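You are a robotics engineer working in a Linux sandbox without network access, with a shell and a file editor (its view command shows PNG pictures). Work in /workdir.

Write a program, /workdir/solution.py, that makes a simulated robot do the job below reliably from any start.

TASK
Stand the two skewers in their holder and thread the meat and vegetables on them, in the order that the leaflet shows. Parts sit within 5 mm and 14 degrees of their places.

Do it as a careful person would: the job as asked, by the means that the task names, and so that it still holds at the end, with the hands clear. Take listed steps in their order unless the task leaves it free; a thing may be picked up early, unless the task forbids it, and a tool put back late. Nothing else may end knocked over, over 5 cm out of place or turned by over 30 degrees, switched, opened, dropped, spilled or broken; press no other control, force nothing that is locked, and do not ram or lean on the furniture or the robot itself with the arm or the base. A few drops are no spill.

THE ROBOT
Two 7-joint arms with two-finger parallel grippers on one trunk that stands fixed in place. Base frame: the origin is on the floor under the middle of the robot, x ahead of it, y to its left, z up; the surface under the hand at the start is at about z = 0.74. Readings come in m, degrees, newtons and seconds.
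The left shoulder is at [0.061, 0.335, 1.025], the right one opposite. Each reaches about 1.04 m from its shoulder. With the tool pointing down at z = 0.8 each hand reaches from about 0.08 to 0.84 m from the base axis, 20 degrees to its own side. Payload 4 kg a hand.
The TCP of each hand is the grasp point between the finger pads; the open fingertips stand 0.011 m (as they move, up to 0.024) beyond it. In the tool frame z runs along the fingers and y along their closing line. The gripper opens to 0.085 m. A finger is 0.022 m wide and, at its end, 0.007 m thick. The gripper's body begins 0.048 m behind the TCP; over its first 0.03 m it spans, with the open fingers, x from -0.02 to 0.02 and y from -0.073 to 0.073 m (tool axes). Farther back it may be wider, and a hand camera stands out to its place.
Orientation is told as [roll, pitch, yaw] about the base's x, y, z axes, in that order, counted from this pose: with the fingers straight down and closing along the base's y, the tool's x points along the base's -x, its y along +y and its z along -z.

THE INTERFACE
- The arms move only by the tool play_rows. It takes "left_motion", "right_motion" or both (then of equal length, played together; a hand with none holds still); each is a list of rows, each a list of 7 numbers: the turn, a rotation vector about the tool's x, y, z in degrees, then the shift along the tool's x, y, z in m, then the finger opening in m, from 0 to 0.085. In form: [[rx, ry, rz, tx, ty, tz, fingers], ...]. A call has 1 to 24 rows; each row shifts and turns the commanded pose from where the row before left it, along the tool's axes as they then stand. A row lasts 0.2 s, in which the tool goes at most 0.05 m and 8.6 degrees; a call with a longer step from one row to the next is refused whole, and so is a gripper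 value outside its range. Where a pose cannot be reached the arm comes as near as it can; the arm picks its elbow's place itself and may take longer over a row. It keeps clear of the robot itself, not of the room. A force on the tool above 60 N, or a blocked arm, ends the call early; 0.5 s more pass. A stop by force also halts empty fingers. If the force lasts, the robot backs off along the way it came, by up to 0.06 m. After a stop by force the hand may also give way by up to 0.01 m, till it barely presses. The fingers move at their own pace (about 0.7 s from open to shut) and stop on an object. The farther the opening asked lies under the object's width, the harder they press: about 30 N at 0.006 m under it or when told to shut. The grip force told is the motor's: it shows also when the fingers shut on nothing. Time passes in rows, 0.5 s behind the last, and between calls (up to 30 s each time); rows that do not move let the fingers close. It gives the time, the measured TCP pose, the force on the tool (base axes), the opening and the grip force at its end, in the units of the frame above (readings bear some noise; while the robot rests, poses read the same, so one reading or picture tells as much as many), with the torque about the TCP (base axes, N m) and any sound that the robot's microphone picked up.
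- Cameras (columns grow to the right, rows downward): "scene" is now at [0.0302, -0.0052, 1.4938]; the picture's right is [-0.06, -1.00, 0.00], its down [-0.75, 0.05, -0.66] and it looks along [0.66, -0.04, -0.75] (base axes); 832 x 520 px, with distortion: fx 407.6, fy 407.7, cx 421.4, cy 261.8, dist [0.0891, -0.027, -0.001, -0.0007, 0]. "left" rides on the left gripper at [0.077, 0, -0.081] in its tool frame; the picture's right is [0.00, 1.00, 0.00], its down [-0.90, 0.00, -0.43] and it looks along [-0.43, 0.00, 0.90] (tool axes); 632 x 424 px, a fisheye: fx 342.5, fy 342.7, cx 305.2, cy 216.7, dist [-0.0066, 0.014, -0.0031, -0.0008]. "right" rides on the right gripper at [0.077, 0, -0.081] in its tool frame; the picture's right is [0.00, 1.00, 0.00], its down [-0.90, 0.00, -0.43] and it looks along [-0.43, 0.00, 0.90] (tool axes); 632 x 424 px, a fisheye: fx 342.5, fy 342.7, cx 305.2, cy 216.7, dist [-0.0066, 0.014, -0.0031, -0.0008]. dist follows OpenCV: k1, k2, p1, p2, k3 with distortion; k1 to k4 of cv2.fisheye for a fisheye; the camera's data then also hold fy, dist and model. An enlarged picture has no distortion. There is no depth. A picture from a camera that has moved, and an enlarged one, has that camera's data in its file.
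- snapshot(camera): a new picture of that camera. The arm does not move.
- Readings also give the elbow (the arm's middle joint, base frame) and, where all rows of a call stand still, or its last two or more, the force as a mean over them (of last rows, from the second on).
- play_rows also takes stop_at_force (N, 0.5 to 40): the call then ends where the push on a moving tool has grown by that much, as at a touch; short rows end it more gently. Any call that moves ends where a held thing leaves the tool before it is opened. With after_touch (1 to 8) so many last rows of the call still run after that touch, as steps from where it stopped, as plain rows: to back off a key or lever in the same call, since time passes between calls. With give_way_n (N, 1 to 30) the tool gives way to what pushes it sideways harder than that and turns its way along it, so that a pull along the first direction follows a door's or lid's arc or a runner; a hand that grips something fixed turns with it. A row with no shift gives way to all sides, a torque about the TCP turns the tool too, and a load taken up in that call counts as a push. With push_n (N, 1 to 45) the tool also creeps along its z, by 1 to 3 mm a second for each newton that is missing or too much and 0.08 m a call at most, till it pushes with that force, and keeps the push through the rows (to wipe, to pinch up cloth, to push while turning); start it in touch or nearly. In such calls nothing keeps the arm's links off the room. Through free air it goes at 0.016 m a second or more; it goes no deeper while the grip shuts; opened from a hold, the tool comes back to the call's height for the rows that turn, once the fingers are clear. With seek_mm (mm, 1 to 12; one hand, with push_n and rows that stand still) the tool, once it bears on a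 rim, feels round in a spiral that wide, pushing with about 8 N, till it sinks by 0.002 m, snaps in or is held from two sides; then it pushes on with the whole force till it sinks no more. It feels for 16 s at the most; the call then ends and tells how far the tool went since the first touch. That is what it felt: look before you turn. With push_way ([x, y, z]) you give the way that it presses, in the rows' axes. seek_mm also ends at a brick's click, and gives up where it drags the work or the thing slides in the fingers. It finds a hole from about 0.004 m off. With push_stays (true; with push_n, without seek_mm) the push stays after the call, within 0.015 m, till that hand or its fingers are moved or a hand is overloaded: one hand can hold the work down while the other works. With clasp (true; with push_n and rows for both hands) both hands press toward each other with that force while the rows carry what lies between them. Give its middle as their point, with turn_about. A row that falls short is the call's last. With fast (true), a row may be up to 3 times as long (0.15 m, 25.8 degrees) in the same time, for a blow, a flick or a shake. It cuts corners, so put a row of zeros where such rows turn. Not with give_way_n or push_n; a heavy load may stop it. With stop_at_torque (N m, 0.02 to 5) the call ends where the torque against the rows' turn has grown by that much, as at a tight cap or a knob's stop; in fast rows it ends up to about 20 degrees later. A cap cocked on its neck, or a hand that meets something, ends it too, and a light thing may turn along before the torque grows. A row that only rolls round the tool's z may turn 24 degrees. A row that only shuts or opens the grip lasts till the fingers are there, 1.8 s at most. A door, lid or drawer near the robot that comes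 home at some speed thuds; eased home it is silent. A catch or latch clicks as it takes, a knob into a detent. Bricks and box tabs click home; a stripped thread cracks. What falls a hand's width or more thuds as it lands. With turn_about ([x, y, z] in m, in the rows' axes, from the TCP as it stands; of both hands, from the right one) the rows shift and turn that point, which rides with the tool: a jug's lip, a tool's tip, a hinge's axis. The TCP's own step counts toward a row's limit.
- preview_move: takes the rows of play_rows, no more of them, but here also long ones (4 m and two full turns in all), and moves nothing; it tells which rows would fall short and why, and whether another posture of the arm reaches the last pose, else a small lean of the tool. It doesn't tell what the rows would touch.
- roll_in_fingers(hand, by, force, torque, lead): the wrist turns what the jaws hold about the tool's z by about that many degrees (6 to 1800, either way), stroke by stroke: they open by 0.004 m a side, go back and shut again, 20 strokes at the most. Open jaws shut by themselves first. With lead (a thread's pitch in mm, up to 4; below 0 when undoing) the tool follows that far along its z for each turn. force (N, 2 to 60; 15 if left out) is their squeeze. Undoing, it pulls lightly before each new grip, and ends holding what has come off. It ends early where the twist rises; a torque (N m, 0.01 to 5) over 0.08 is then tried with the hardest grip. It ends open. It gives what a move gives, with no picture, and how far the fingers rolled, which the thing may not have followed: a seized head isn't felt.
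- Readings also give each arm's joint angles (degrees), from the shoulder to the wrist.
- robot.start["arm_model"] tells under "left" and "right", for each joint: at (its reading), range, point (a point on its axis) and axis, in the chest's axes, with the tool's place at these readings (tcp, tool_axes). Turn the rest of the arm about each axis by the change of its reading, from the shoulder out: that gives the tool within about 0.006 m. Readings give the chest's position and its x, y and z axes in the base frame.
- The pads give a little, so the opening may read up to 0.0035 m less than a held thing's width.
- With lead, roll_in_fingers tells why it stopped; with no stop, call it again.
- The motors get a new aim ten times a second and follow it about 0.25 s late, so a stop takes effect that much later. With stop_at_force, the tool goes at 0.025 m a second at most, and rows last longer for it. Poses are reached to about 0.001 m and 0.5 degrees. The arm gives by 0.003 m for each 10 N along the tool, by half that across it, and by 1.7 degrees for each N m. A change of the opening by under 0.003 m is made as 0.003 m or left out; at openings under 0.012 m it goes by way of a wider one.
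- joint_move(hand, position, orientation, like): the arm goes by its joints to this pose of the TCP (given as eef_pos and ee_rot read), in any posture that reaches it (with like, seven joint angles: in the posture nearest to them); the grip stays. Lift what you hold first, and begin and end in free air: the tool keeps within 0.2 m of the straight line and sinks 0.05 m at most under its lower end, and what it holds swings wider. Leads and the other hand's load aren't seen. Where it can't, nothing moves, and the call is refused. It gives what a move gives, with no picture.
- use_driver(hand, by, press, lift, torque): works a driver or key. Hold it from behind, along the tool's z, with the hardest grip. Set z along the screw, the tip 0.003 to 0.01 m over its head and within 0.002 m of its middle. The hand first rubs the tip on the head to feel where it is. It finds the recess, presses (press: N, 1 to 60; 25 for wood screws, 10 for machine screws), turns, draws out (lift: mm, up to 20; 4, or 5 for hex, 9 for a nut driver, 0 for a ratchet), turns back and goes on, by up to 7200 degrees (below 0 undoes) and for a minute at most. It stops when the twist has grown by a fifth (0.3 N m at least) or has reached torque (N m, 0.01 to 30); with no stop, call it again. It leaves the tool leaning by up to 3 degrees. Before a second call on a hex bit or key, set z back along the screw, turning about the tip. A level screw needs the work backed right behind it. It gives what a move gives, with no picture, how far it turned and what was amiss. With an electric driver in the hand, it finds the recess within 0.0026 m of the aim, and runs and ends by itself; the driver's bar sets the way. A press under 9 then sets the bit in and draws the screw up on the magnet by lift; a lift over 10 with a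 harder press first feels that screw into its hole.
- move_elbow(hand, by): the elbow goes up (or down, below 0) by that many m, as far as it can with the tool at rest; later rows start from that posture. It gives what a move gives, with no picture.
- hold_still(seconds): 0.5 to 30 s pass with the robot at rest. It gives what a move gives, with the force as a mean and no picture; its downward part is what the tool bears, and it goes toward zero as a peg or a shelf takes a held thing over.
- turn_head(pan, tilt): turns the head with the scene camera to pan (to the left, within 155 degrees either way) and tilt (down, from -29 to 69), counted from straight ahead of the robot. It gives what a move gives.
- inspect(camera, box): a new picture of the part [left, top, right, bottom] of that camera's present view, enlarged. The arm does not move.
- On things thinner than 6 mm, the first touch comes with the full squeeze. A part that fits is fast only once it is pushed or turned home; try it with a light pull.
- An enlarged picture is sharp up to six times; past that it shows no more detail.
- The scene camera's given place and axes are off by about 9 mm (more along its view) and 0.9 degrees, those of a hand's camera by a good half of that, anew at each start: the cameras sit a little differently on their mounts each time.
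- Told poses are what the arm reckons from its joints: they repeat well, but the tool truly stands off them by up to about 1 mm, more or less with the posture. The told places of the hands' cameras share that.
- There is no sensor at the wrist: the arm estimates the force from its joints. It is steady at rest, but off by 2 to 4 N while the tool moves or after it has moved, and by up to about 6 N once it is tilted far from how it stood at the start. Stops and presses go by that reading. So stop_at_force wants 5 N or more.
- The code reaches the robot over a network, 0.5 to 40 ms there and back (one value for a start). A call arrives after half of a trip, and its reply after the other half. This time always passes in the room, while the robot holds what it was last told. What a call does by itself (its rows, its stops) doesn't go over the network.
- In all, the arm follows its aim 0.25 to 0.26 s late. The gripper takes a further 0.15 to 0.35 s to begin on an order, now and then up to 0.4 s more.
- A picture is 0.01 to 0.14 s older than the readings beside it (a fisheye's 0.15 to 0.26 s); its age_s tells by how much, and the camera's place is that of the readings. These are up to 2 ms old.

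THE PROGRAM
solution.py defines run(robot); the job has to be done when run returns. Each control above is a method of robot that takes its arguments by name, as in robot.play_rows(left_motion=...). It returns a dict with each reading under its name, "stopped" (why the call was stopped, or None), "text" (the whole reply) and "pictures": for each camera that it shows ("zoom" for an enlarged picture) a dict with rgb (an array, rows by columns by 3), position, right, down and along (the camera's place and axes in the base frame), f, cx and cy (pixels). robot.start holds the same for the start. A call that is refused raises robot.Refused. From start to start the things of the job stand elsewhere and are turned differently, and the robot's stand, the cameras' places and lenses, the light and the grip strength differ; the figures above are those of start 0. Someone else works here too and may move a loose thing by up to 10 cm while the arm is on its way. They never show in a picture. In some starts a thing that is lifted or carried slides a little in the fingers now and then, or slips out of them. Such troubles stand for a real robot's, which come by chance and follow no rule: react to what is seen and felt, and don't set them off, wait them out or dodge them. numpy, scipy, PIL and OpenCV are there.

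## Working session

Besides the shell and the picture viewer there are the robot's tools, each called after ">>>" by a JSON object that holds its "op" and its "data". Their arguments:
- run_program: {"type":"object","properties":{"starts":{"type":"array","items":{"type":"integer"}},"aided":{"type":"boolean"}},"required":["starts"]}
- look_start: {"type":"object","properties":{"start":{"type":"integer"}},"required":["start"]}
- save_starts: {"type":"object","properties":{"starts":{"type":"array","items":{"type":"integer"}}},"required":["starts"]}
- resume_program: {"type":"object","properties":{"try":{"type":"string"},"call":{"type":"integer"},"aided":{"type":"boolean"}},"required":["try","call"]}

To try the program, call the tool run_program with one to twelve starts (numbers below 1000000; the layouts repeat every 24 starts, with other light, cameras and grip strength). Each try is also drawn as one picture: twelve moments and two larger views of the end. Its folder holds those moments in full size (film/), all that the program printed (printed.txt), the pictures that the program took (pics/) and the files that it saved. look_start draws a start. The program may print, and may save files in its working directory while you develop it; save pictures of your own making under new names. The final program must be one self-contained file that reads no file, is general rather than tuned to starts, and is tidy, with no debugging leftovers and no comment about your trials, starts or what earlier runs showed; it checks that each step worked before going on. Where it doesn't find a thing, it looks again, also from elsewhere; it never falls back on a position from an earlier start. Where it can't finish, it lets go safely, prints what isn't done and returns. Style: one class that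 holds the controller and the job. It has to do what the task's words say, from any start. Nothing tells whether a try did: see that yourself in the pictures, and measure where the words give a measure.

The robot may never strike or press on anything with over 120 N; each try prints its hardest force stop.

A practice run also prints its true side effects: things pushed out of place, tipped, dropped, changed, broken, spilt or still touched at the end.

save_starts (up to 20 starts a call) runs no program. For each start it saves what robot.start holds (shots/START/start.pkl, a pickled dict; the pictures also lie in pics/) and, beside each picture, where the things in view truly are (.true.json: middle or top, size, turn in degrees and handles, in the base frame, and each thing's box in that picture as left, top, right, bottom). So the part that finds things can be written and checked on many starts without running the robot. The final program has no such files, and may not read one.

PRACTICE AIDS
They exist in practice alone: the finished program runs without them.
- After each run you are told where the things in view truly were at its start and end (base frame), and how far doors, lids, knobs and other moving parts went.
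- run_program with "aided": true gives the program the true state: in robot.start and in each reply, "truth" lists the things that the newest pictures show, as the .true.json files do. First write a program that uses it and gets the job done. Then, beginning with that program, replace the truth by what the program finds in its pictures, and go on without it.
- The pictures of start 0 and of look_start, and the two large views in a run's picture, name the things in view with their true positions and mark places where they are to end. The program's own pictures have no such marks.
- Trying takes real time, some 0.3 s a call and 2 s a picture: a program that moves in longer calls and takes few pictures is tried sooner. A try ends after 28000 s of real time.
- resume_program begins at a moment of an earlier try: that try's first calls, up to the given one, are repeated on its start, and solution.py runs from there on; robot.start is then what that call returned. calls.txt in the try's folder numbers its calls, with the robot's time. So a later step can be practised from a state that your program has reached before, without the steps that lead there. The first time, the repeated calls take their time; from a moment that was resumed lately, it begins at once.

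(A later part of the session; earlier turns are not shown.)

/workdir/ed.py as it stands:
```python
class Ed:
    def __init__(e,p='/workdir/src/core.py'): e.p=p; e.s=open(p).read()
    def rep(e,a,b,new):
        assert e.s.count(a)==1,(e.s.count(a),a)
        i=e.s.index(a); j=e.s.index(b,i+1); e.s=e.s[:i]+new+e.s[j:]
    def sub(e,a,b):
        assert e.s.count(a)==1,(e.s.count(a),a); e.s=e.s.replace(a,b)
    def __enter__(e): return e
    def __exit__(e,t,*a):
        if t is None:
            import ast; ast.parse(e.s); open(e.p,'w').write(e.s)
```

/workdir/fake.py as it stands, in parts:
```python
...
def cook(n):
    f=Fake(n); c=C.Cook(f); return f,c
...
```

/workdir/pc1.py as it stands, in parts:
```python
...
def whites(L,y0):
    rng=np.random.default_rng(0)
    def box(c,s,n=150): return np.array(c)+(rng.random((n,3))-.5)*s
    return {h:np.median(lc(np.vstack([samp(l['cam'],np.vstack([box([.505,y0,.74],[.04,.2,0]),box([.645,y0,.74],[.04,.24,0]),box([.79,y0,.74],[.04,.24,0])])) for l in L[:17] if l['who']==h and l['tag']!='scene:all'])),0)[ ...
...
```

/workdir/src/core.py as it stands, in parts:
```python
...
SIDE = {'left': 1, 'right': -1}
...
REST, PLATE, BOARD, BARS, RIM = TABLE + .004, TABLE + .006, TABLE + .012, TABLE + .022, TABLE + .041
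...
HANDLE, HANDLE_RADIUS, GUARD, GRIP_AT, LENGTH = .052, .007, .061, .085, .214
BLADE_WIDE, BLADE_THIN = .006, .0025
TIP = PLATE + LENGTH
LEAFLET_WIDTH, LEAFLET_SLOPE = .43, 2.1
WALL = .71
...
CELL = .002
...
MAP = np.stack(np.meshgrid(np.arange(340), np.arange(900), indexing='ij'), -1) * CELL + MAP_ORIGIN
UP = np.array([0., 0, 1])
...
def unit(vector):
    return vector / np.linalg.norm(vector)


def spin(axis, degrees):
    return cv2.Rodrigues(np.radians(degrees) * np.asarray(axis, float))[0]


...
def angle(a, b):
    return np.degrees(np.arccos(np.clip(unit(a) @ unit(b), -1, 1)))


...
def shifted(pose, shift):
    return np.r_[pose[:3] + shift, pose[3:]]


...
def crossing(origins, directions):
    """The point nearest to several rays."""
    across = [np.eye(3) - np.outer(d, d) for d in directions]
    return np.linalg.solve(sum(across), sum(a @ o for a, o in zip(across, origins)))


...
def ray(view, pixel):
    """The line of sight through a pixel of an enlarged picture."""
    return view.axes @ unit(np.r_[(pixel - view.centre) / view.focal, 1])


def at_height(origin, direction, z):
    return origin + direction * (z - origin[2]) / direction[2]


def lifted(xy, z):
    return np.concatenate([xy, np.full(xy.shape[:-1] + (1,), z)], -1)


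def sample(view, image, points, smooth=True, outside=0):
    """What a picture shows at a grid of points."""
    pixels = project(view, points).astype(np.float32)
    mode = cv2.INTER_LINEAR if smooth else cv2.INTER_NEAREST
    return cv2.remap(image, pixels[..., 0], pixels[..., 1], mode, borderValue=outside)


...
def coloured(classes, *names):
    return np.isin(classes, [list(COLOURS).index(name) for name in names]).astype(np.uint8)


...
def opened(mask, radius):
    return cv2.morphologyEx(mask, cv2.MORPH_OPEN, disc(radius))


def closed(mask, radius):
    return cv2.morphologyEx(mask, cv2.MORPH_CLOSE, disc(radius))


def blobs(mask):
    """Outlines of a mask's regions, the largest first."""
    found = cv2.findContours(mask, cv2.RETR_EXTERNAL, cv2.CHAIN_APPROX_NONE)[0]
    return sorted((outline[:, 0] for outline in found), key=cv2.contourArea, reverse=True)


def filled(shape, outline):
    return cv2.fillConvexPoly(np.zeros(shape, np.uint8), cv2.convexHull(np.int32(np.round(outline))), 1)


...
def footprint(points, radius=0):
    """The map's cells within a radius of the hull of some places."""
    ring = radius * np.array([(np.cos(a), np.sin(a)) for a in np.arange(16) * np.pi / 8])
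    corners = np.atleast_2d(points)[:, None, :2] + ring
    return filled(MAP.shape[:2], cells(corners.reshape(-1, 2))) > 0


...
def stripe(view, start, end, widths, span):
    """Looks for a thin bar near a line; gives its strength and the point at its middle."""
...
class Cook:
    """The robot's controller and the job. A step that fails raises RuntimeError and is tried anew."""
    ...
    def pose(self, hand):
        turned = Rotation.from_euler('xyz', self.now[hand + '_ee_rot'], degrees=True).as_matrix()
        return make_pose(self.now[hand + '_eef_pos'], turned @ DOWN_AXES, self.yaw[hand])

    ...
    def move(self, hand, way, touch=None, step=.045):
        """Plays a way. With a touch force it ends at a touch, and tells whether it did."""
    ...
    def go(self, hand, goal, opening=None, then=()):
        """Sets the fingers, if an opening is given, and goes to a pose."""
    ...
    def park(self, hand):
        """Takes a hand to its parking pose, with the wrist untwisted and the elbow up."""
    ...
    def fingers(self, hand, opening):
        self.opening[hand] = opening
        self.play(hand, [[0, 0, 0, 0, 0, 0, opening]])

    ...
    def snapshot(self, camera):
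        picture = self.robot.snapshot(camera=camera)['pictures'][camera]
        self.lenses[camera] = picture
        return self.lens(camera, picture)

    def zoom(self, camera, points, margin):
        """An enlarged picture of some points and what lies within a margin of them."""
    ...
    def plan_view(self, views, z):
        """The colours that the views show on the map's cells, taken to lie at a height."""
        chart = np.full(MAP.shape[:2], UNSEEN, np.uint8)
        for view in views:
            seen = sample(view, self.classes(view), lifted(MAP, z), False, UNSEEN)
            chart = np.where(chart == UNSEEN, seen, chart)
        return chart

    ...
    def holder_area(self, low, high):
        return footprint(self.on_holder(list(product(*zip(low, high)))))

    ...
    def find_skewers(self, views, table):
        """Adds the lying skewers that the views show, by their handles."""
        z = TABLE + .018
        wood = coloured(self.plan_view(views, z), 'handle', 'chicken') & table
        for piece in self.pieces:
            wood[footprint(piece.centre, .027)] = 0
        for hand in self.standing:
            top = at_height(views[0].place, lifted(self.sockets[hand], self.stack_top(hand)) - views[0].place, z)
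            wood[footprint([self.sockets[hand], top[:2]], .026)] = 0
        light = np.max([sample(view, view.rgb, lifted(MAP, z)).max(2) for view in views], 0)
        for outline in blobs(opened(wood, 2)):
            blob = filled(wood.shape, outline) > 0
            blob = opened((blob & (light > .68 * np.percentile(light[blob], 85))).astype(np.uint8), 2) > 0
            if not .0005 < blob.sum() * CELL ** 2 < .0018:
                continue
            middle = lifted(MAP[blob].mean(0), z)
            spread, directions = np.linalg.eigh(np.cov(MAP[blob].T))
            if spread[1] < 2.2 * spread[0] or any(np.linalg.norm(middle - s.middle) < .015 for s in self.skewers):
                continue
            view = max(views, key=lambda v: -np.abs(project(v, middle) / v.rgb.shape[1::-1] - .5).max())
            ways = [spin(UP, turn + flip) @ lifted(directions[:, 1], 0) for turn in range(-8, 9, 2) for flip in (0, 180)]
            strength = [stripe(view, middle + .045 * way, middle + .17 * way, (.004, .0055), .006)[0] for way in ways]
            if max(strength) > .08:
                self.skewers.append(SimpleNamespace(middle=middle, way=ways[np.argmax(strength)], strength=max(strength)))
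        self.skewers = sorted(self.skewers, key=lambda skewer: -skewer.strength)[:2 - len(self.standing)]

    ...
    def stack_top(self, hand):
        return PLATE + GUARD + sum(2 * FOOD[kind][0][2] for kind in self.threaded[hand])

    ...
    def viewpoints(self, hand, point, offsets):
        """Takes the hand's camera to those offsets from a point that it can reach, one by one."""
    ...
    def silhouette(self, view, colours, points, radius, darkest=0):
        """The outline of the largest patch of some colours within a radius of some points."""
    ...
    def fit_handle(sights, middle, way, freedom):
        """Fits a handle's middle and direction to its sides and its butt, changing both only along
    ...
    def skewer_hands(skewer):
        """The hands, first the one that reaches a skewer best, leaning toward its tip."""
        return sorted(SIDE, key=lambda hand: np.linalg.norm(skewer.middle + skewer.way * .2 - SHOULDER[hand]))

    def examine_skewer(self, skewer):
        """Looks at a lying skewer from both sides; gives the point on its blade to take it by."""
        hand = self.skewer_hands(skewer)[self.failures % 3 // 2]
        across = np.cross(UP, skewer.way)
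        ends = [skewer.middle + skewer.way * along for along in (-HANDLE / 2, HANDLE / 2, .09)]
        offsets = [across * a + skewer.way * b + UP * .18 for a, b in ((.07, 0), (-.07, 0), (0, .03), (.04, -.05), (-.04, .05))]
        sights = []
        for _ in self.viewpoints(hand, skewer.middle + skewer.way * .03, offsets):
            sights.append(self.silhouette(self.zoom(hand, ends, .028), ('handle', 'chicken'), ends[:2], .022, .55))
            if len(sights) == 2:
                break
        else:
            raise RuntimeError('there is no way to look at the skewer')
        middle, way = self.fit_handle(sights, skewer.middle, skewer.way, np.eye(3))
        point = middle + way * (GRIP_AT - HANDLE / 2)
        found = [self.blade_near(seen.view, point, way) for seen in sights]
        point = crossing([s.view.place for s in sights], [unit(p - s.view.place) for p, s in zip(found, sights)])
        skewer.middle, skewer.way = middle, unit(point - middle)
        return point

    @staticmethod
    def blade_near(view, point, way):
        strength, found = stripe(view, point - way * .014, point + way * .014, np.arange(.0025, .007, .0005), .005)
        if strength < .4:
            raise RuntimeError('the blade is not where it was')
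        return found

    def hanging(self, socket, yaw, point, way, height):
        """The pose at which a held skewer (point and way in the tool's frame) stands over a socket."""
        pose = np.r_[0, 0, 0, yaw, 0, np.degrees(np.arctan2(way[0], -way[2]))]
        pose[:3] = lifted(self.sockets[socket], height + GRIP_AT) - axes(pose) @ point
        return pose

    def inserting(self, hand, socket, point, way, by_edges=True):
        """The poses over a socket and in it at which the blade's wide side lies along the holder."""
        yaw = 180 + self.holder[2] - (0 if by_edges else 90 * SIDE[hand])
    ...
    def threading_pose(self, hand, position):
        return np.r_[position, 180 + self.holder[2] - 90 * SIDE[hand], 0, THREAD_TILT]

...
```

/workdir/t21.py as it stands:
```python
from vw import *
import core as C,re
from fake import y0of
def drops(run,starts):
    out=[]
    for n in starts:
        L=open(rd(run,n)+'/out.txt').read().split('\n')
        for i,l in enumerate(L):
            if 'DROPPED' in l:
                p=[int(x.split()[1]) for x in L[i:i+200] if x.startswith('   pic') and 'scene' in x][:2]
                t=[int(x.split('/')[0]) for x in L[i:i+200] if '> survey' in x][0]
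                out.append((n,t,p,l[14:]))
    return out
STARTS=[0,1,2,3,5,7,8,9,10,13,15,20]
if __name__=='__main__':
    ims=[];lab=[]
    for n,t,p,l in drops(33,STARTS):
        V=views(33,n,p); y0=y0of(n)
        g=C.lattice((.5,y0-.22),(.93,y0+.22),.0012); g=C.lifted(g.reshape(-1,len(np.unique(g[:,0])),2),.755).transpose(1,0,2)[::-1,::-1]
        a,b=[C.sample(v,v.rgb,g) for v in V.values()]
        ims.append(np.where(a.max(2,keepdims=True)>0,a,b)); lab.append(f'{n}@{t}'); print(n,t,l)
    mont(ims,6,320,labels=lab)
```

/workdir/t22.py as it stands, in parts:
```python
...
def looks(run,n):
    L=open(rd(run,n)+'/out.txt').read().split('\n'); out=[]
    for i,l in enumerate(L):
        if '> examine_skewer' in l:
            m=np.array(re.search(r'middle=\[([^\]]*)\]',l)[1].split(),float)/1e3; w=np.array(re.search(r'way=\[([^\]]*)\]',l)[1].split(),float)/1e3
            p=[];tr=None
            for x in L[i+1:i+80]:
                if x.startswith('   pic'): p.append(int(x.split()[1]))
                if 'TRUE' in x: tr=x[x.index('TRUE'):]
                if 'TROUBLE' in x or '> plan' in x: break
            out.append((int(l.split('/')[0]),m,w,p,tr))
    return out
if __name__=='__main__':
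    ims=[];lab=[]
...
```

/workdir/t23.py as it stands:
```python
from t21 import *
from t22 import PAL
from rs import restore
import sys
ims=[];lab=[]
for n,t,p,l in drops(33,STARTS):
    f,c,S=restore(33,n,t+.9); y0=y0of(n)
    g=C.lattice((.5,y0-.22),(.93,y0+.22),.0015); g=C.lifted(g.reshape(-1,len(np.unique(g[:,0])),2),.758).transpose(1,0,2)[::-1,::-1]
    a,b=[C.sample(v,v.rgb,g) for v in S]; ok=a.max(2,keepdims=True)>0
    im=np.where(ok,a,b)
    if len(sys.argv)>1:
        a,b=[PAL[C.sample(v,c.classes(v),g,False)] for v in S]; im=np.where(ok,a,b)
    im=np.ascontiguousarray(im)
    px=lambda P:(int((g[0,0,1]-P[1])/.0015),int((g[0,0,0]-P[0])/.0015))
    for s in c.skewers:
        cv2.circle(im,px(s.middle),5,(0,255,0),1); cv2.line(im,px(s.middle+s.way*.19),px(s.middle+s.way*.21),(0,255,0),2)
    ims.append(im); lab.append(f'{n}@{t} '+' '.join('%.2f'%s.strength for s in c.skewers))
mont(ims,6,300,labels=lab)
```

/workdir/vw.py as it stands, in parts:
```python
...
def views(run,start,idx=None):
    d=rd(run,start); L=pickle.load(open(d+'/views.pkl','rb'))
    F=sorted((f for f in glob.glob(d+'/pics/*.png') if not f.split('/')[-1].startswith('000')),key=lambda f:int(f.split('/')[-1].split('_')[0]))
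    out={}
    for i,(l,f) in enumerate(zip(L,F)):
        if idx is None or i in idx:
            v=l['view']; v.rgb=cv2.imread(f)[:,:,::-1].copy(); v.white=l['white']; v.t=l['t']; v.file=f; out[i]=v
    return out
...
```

View /workdir/v/a.png

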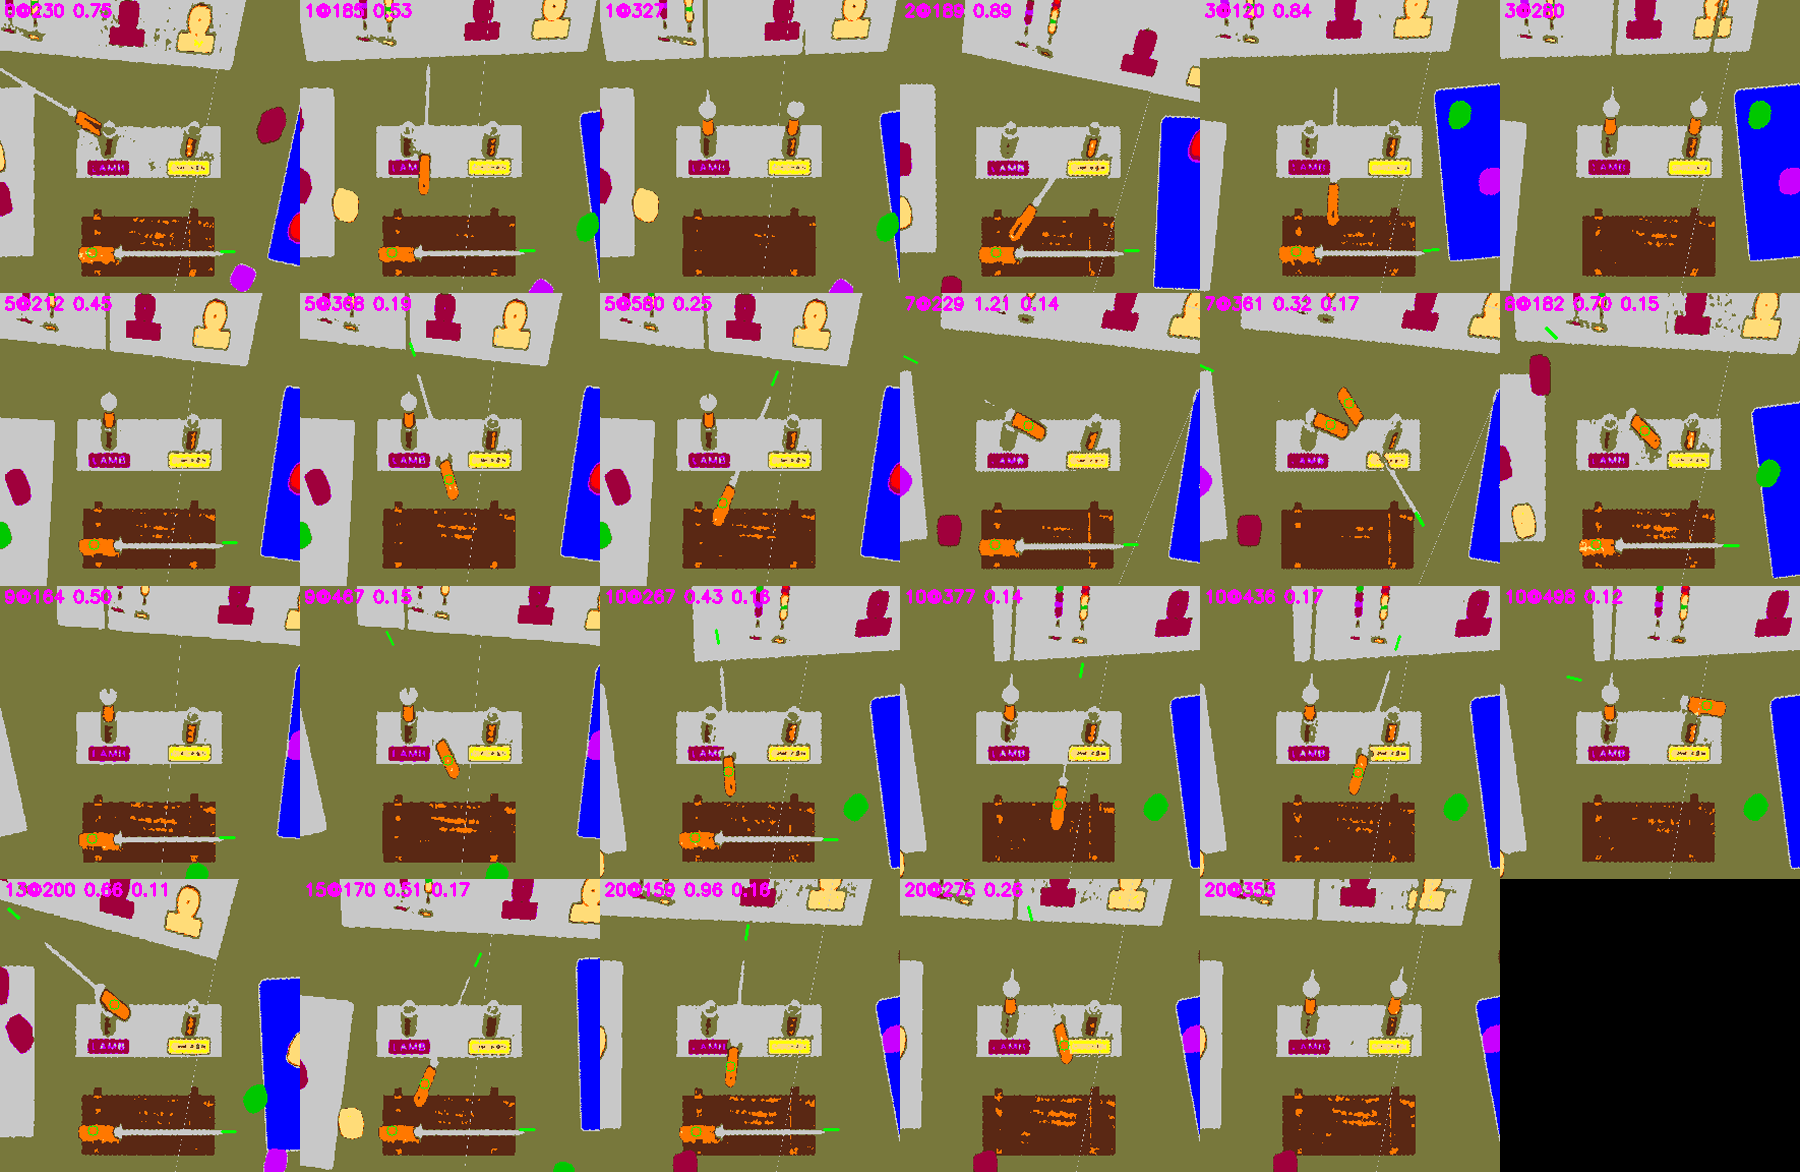

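```bash
cd /workdir && python3 - <<'E'
from ed import Ed
with Ed() as e:
    e.sub("""        wood = coloured(self.plan_view(views, z), 'handle', 'chicken') & table
        for piece in self.pieces:
            wood[footprint(piece.centre, .027)] = 0
        for hand in self.standing:
            top = at_height(views[0].place, lifted(self.sockets[hand], self.stack_top(hand)) - views[0].place, z)
            wood[footprint([self.sockets[hand], top[:2]], .026)] = 0
        light = np.max([sample(view, view.rgb, lifted(MAP, z)).max(2) for view in views], 0)
        for outline in blobs(opened(wood, 2)):
            blob = filled(wood.shape, outline) > 0
            blob = opened((blob & (light > .68 * np.percentile(light[blob], 85))).astype(np.uint8), 2) > 0
            if not .0005 < blob.sum() * CELL ** 2 < .0018:
                continue
""","""        chart, by_label = self.plan_view(views, z), self.holder_area((-.06, -.12), (.02, 0))
        wood = (coloured(chart, 'handle') | coloured(chart, 'chicken') & ~by_label) & table
        for piece in self.pieces:
            wood[footprint(piece.centre, .027)] = 0
        light = np.max([sample(view, view.rgb, lifted(MAP, z)).max(2) for view in views], 0)
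        for outline in blobs(opened(closed(wood, 1), 2)):
            blob = filled(wood.shape, outline) > 0
            blob = opened((blob & (light > .6 * np.percentile(light[blob], 85))).astype(np.uint8), 2) > 0
            if not .0004 < blob.sum() * CELL ** 2 < .0018:
                continue
""")
    e.rep("    def examine_skewer(self, skewer):","    def hanging(self",'''    def examine_skewer(self, skewer):
        """Looks at a lying skewer from two sides and fits its pose."""
        across = np.cross(UP, skewer.way)
        ends = [skewer.middle + skewer.way * along for along in (-HANDLE / 2, HANDLE / 2, .09)]
        offsets = [across * a + skewer.way * b for a, b in ((.07, 0), (-.07, 0), (0, .03), (.04, -.05), (-.04, .05))]
        offsets += [np.array([x, y, 0]) for x, y in ((-.11, .08), (-.11, -.08), (-.16, 0))]
        sights = []
        for hand in self.skewer_hands(skewer):
            for _ in self.viewpoints(hand, skewer.middle + skewer.way * .03, np.array(offsets) + UP * .18):
                view = self.zoom(hand, ends, .04)
                if all(angle(view.place - skewer.middle, seen.view.place - skewer.middle) > 14 for seen in sights):
                    sights.append(self.silhouette(view, ('handle', 'chicken'), ends[:2], .034, .5))
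                if len(sights) == 2:
                    return self.locate_skewer(skewer, sights)
            self.park(hand)
        raise RuntimeError('there is no way to look at the skewer')

    def locate_skewer(self, skewer, sights):
        """Fits the handle, then turns the skewer into the planes in which the views see its blade."""
        middle, way = self.fit_handle(sights, skewer.middle, skewer.way, np.eye(3))
        point, planes = middle + way * .07, []
        for view in (seen.view for seen in sights):
            ways = [spin(unit(middle - view.place), turn) @ way for turn in range(-12, 13)]
            strength, found = max((stripe(view, middle + way * .042, middle + way * .098, BLADE_WIDTHS, .002)
                                   for way in ways), key=lambda pair: pair[0])
            if strength > .2:
                planes.append((unit(np.cross(found - view.place, middle - view.place)), found))
        if not planes:
            raise RuntimeError('the blade is not where it was')
        normals = np.array([normal for normal, _ in planes])
        misses = [normal @ (found - point) for normal, found in planes]
        point = point + np.linalg.solve(normals.T @ normals + .005 * np.eye(3), normals.T @ misses)
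        skewer.middle, skewer.way = middle, unit(point - middle)

''')
    e.sub("BLADE_WIDE, BLADE_THIN = .006, .0025\n","BLADE_WIDE, BLADE_THIN = .006, .0025\nBLADE_WIDTHS = np.arange(.0025, .007, .0005)\n")
E
cat > t24.py <<'E'
from t22 import *
from fake import cook
from types import SimpleNamespace as NS
f,c=cook(0)
def test(run,starts,dark=.5):
  for n in starts:
    seen=[]
    for t,m,w,p,tr in looks(run,n):
        if len(p)<2 or any(np.linalg.norm(m-s)<.003 for s in seen) or (abs(m[0]-.693)<.006 and w[1]>.99): continue
        seen.append(m); V=views(run,n,p[:2]); sk=NS(middle=m,way=w); ends=[m-w*.026,m+w*.026]
        try:
            S=[]
            for v in V.values(): c.whites[v.camera]=v.white; v.classes=None; S.append(c.silhouette(v,('handle','chicken'),ends,.034,dark))
            c.locate_skewer(sk,S)
        except RuntimeError as e: print(n,t,e); continue
        ce=sk.middle+sk.way*.081; T=np.array(re.search(r'\[([^\]]*)\]',tr)[1].split(','),float) if tr else None
        yield n,t,abs(w[1])>.99,sk,(ce-T)*1e3 if tr else None,tr
if __name__=='__main__':
  for dark in (.55,.45):
    E=[]
    for n,t,normal,sk,e,tr in test(33,STARTS,dark):
        if normal and e is not None: E.append(e)
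        else: print(n,t,(sk.middle*1e3).round(),'pitch %.1f'%np.degrees(np.arcsin(sk.way[2])),e if e is None else e.round(1),tr and tr[tr.index('err'):])
    print(dark,np.mean(E,0).round(2),np.std(E,0).round(2),np.abs(E).max(0).round(1),len(E))
E
python3 t24.py; python3 t23.py >/dev/null
```

```text
1 206 the blade is not where it was
1 214 [670. -12. 762.] pitch -5.5 [0.5 1.4 1.6] err [0.5 1.5 1.6] yaw -91.0 tilt 96
2 208 [ 607. -111.  753.] pitch -1.5 [-0.5 -1.  -0.2] err [0.7 2.2 -8.5] yaw -125.0 tilt 92
3 216 [633. -77. 755.] pitch -1.7 [ 1.4 -1.5  2.3] err [0.7 2.9 -6.1] yaw -91.0 tilt 93
5 397 [650. -49. 762.] pitch -5.5 [0.3 0.2 1.2] err [-1.7 3.1 -6.6] yaw 106.0 tilt 96
5 609 [621. -12. 755.] pitch -2.5 [ 0.4 -1.3  1.3] err [0.5 -1.2 1.4] yaw 68.0 tilt 92
7 237 the handle is not where it was
7 378 [ 758. -201.  760.] pitch -5.2 [-1.2 -0.8 -0.6] err [-1.2 -0.8 -0.7] yaw 127.0 tilt 96
7 447 [ 752. -197.  760.] pitch -5.8 [-1.3 -1.6 -1.1] err [-1.4 -1.5 -0.6] yaw 141.0 tilt 96
8 192 [721. -95. 759.] pitch -2.6 None None
9 481 [672. -47. 760.] pitch -9.2 [-0.1 -1.1 -5.7] err [-0.2 -0.4 -4.5] yaw 141.0 tilt 96
10 272 [646. -71. 762.] pitch -5.9 [ 0.8 -1.5  0.5] err [-3.1 -1.6 -17.2] yaw -86.0 tilt 97
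10 380 [ 608. -115.  754.] pitch -3.5 [-0.1 -2.5 -2. ] err [-0.2 -2.6 -2.6] yaw 74.0 tilt 91
10 440 [ 649. -112.  761.] pitch -6.1 [ 0.1 -0.3 -1. ] err [0.1 -0.2 -0.9] yaw 75.0 tilt 96
13 208 the handle is not where it was
13 278 [769. -75. 758.] pitch 0.1 None None
15 174 [629. -15. 754.] pitch -1.8 [ 0.7 -0.9  1.6] err [0.8 -0.9 1.8] yaw -111.0 tilt 92
15 197 [632.  -9. 754.] pitch -3.2 [ 0.3 -1.4 -1.8] err [0.5 -0.4 -5.1] yaw 60.0 tilt 91
20 162 [651. -75. 762.] pitch -5.3 [ 0.8 -2.3  1.3] err [0.8 -2.4 1.3] yaw -98.0 tilt 96
20 288 [ 685. -121.  762.] pitch -7.0 [ 0.5 -0.1 -0.7] err [-0.4 -1.8 -8.3] yaw -50.0 tilt 96
0.55 [-0.32 -1.73  1.19] [0.41 0.44 0.75] [1.1 2.7 2.4] 28
1 206 the blade is not where it was
1 214 [670. -12. 762.] pitch -5.1 [0.5 1.3 1.7] err [0.5 1.5 1.6] yaw -91.0 tilt 96
2 208 [ 607. -111.  753.] pitch -1.0 [-0.7 -1.   0.2] err [0.7 2.2 -8.5] yaw -125.0 tilt 92
3 216 [633. -76. 754.] pitch -1.5 [ 1.2 -1.4  2.4] err [0.7 2.9 -6.1] yaw -91.0 tilt 93
5 397 [650. -49. 762.] pitch -5.7 [0.2 0.4 0.7] err [-1.7 3.1 -6.6] yaw 106.0 tilt 96
5 609 [620. -12. 754.] pitch -2.1 [ 0.3 -1.2  1.4] err [0.5 -1.2 1.4] yaw 68.0 tilt 92
7 237 the handle is not where it was
7 378 [ 758. -201.  759.] pitch -4.9 [-1.2 -0.8 -0.7] err [-1.2 -0.8 -0.7] yaw 127.0 tilt 96
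7 447 [ 752. -196.  759.] pitch -5.2 [-1.3 -1.5 -0.9] err [-1.4 -1.5 -0.6] yaw 141.0 tilt 96
8 192 [721. -95. 759.] pitch -2.5 None None
9 481 [672. -47. 760.] pitch -9.1 [-0.1 -1.1 -5.7] err [-0.2 -0.4 -4.5] yaw 141.0 tilt 96
10 272 [646. -71. 762.] pitch -5.9 [ 0.8 -1.5  0.5] err [-3.1 -1.6 -17.2] yaw -86.0 tilt 97
10 380 [ 608. -115.  753.] pitch -2.7 [-0.4 -2.5 -1.9] err [-0.2 -2.6 -2.6] yaw 74.0 tilt 91
10 440 [ 649. -112.  760.] pitch -5.8 [ 0.  -0.3 -1. ] err [0.1 -0.2 -0.9] yaw 75.0 tilt 96
13 208 the handle is not where it was
13 278 [769. -75. 758.] pitch 0.1 None None
15 174 [629. -14. 753.] pitch -1.2 [ 0.5 -0.9  1.6] err [0.8 -0.9 1.8] yaw -111.0 tilt 92
15 197 [632.  -8. 753.] pitch -5.5 [ 0.6  0.4 -6. ] err [0.5 -0.4 -5.1] yaw 60.0 tilt 91
20 162 [651. -75. 762.] pitch -5.3 [ 0.8 -2.3  1.3] err [0.8 -2.4 1.3] yaw -98.0 tilt 96
20 288 [ 685. -121.  762.] pitch -6.8 [ 0.5 -0.1 -0.8] err [-0.4 -1.8 -8.3] yaw -50.0 tilt 96
0.45 [-0.34 -1.67  1.23] [0.42 0.46 0.74] [1.1 2.7 2.6] 28
```

View /workdir/v/a.png

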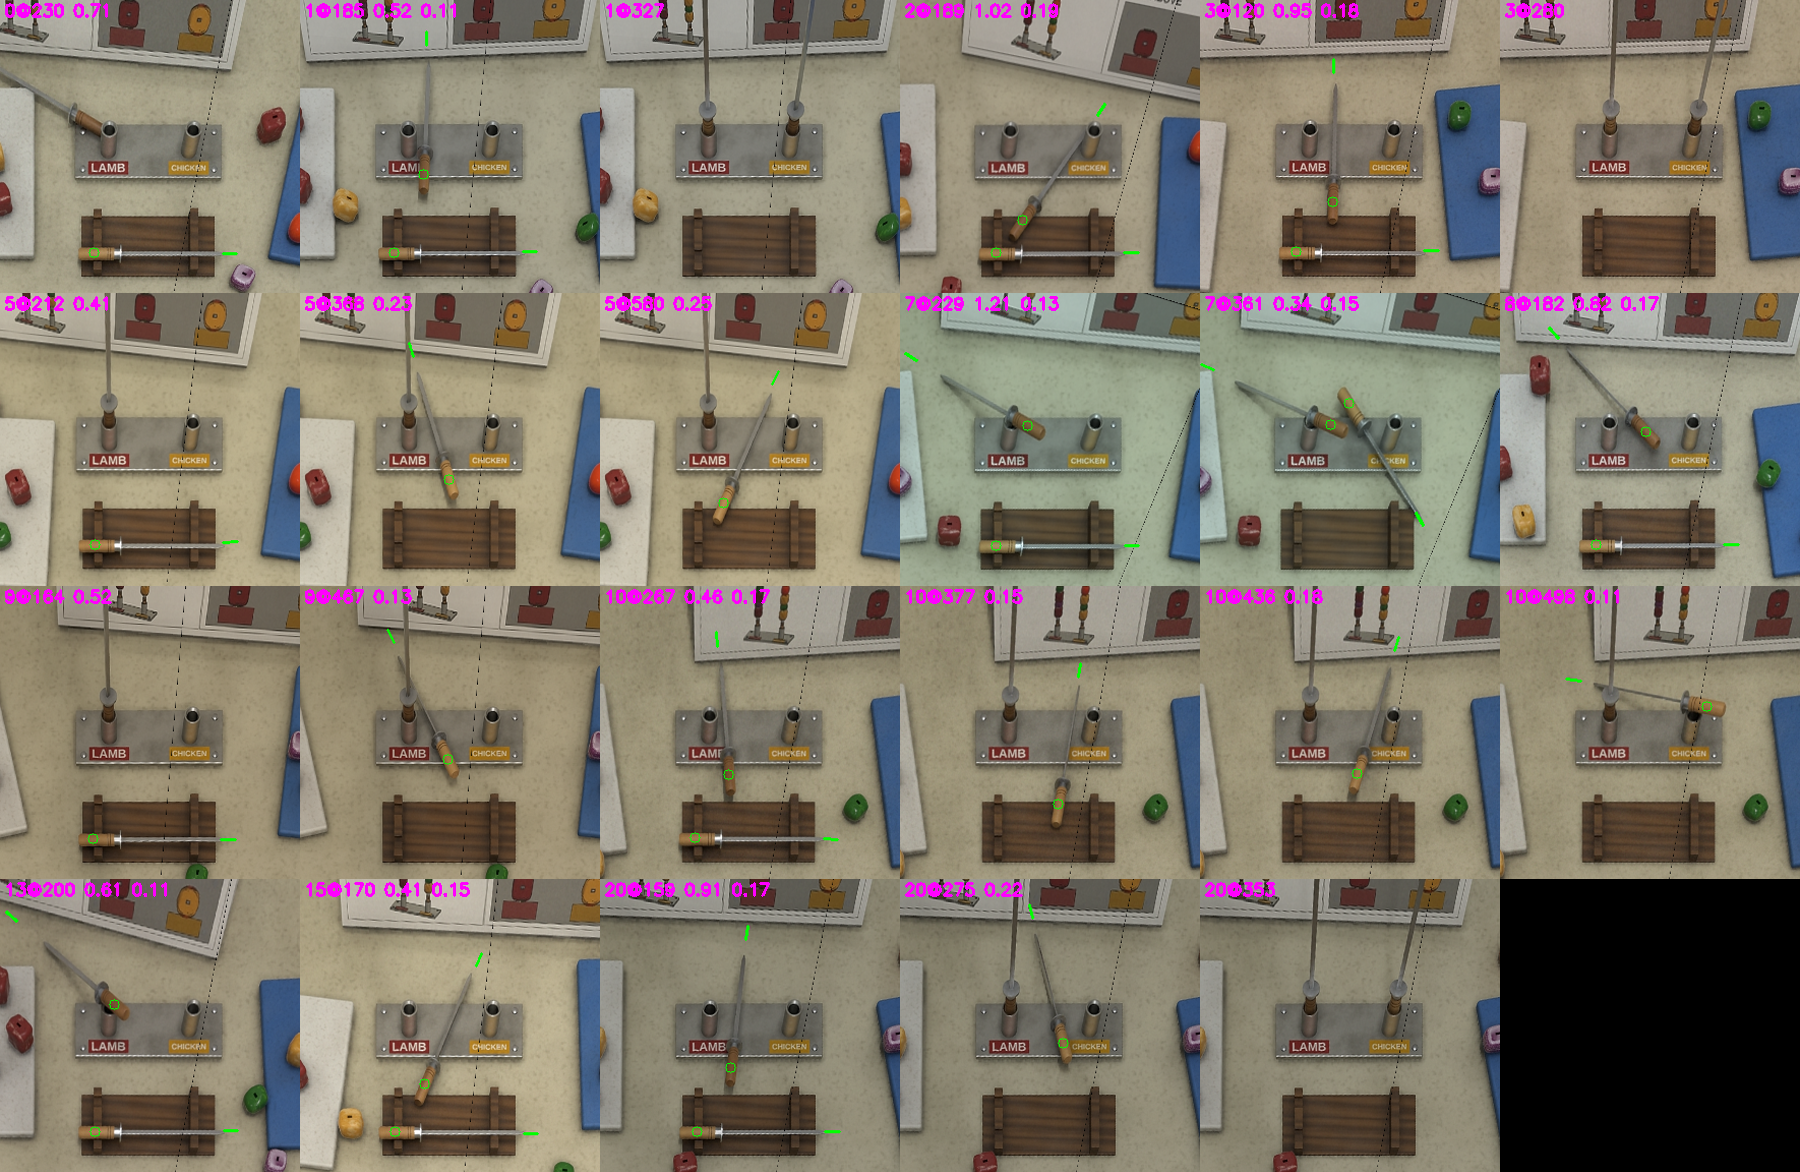

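```bash
cd /workdir && python3 - <<'E'
from ed import Ed
with Ed() as e:
    e.sub("""                self.skewers.append(SimpleNamespace(middle=middle, way=ways[np.argmax(strength)], strength=max(strength)))
""","""                self.skewers.append(SimpleNamespace(middle=middle, way=ways[np.argmax(strength)],
                                                    strength=max(strength), eye=view.place))
""")
    e.sub("""        \"\"\"Looks at a lying skewer from two sides and fits its pose.\"\"\"
        across = np.cross(UP, skewer.way)
        ends = [skewer.middle + skewer.way * along for along in (-HANDLE / 2, HANDLE / 2, .09)]
""","""        \"\"\"Looks at a lying skewer from two sides and fits its pose. Its handle may lie on a socket.\"\"\"
        across = np.cross(UP, skewer.way)
        raised = at_height(skewer.eye, skewer.middle - skewer.eye, RIM + .012)
        on_rim = any(np.linalg.norm(raised[:2] - socket) < .05 for socket in self.sockets.values())
        ends = [middle + skewer.way * along for middle in [skewer.middle] + [raised] * on_rim
                for along in (-HANDLE / 2, HANDLE / 2)]
""")
    e.sub("view = self.zoom(hand, ends, .04)","view = self.zoom(hand, ends + [skewer.middle + skewer.way * .09], .03)")
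    e.sub("('handle', 'chicken'), ends[:2], .034, .5))","('handle', 'chicken'), ends, .026, .55))")
    e.sub("""        middle, way = self.fit_handle(sights, skewer.middle, skewer.way, np.eye(3))
        point, planes""","""        middle, way = self.fit_handle(sights, sighted(sights), skewer.way, np.eye(3))
        point, planes""")
    e.sub("""        centre = crossing([s.view.place for s in sights],
                          [ray(s.view, (s.outline.min(0) + s.outline.max(0)) / 2) for s in sights])
""","""        centre = sighted(sights)
""")
    e.sub('''def at_height(origin, direction, z):''','''def sighted(sights):
    """Where the lines of sight through the middles of some silhouettes cross."""
    return crossing([seen.view.place for seen in sights],
                    [ray(seen.view, (seen.outline.min(0) + seen.outline.max(0)) / 2) for seen in sights])


def at_height(origin, direction, z):''')
E
grep -n "^ *[0-9]* .* s " runs/033_start5/calls.txt | awk '$2>219 && $2<226' | head -8; grep -n "^ *[0-9]* .* s " runs/033_start1/calls.txt | awk '$2>330 && $2<340' | head
cat src/core.py > solution.py; cat >> solution.py <<'E'


def run(robot):
    c=Cook(robot); y0=-.05; c.holder=np.array([.72,y0,0.]); c.sockets={h:np.array([.72,y0+.06*s]) for h,s in SIDE.items()}
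    for h in SIDE: c.yaw[h]=180
    tr=lambda: [(t['centre'],t['yaw']) for t in robot.snapshot(camera='scene')['truth'] if 'beech' in t['name']]
    T=tr(); print(T); c.occupied={h for h in SIDE if any(abs(t[0][1]-c.sockets[h][1])<.004 and t[0][2]>.84 for t in T)}
    hand='right' if 'right' in c.occupied else 'left'; side=SIDE[hand]
    for h in SIDE: c.park(h)
    pose=c.threading_pose(hand,lifted(c.sockets[hand],TIP-.07))
    c.go(hand,shifted(pose,(0,.075*side,0)),.024,[pose]); c.move(hand,[pose],touch=9)
    def pinch():
        c.fingers(hand,0); a=c.now[hand+'_grip_width']; c.fingers(hand,0); print(a,c.now[hand+'_grip_width'],c.now[hand+'_wrist_force'],tr())
    pinch()
    for turn in (25,45,65,80,90):
        p=pose.copy(); p[3]+=turn*side; c.move(hand,[p]); c.fingers(hand,.024); c.move(hand,[pose]); print('turn',turn,tr()); pinch()
E
```

```text
134:134 219.1 s move_elbow
135:135 219.1 s inspect
136:136 219.2 s inspect
137:137 221.5 s play_rows
138:138 223.3 s play_rows
139:139 224.6 s play_rows
140:140 225.8 s play_rows
141:141 225.8 s snapshot
208:208 331.0 s play_rows
209:209 333.4 s play_rows
210:210 333.4 s inspect
211:211 333.5 s inspect
212:212 335.7 s play_rows
213:213 337.0 s play_rows
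214:214 338.2 s play_rows
215:215 338.2 s snapshot
```

>>> {"op": "resume_program", "data": {"try": "033_start5", "call": 134, "aided": true}}

```text
start 5: the program ran to its end; ended at 276 s after 42 calls; force stops 0; side effects: sk skewer1 is still touched; picture: runs/034_start5/film.png
truly, at the start (base frame, m): beech-handled skewer middle [0.556, -0.053, 0.759], turned 180.0 degrees; beech-handled skewer middle [0.604, -0.053, 0.759], turned -180.0 degrees; lamb cube middle [0.774, 0.189, 0.754], turned 174.0 degrees; onion chunk middle [0.738, -0.444, 0.761], turned -122.0 degrees; lamb cube middle [0.651, -0.063, 0.754], turned 68.0 degrees; pepper chunk middle [0.659, -0.49, 0.754], turned -115.0 degrees; lamb cube middle [0.637, 0.142, 0.766], turned -156.0 degrees; chicken cube middle [0.72, 0.309, 0.765], turned -141.0 degrees; pepper chunk middle [0.774, -0.049, 0.752], turned -175.0 degrees; chicken cube middle [0.711, 0.406, 0.754], turned 32.0 degrees; small tomato middle [0.663, -0.182, 0.755], turned -7.0 degrees; chicken cube middle [0.718, 0.251, 0.765], turned 154.0 degrees; white prep board middle [0.632, 0.216, 0.746], turned -93.0 degrees
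truly, at the end (base frame, m): beech-handled skewer middle [0.556, -0.053, 0.759], turned 180.0 degrees; beech-handled skewer middle [0.72, 0.01, 0.853], turned -180.0 degrees; lamb cube middle [0.774, 0.189, 0.754], turned 174.0 degrees; onion chunk middle [0.738, -0.444, 0.761], turned -122.0 degrees; lamb cube middle [0.651, 0.21, 0.766], turned 134.0 degrees; pepper chunk middle [0.659, -0.49, 0.754], turned -115.0 degrees; lamb cube middle [0.637, 0.142, 0.766], turned -156.0 degrees; chicken cube middle [0.72, 0.309, 0.765], turned -141.0 degrees; pepper chunk middle [0.571, 0.17, 0.762], turned 110.0 degrees; chicken cube middle [0.711, 0.406, 0.754], turned 32.0 degrees; small tomato middle [0.65, -0.271, 0.766], turned 70.0 degrees; chicken cube middle [0.718, 0.251, 0.765], turned 154.0 degrees; skewer leaflet middle [0.957, 0.001, 0.873], turned -97.0 degrees; white prep board middle [0.632, 0.216, 0.746], turned -93.0 degrees; blue prep board middle [0.661, -0.353, 0.746], turned -98.0 degrees
[([0.556, -0.053, 0.759], 180.0), ([0.72, 0.01, 0.853], -64.0)]
0.0023 0.0023 [1.9, 0.6, -1.2] [([0.556, -0.053, 0.759], 180.0), ([0.72, 0.01, 0.853], -91.0)]
turn 25 [([0.556, -0.053, 0.759], 180.0), ([0.72, 0.01, 0.853], -65.0)]
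0.0023 0.0023 [2.3, -0.4, 0.2] [([0.556, -0.053, 0.759], 180.0), ([0.72, 0.011, 0.853], -91.0)]
turn 45 [([0.556, -0.053, 0.759], 180.0), ([0.72, 0.01, 0.853], -45.0)]
0.0023 0.0023 [1.6, -0.1, 0.3] [([0.556, -0.053, 0.759], 180.0), ([0.72, 0.011, 0.853], -91.0)]
turn 65 [([0.556, -0.053, 0.759], 180.0), ([0.72, 0.01, 0.853], -25.0)]
0.0059 0.0059 [2.6, -1.0, -1.2] [([0.556, -0.053, 0.759], 180.0), ([0.72, 0.01, 0.853], -25.0)]
turn 80 [([0.556, -0.053, 0.759], 180.0), ([0.72, 0.01, 0.853], 54.0)]
0.0023 0.0023 [2.1, -0.2, -0.4] [([0.556, -0.053, 0.759], 180.0), ([0.72, 0.01, 0.853], 91.0)]
turn 90 [([0.556, -0.053, 0.759], 180.0), ([0.72, 0.01, 0.853], -180.0)]
0.0055 0.0055 [3.0, -0.9, -1.7] [([0.556, -0.053, 0.759], 180.0), ([0.72, 0.01, 0.853], -180.0)]
```

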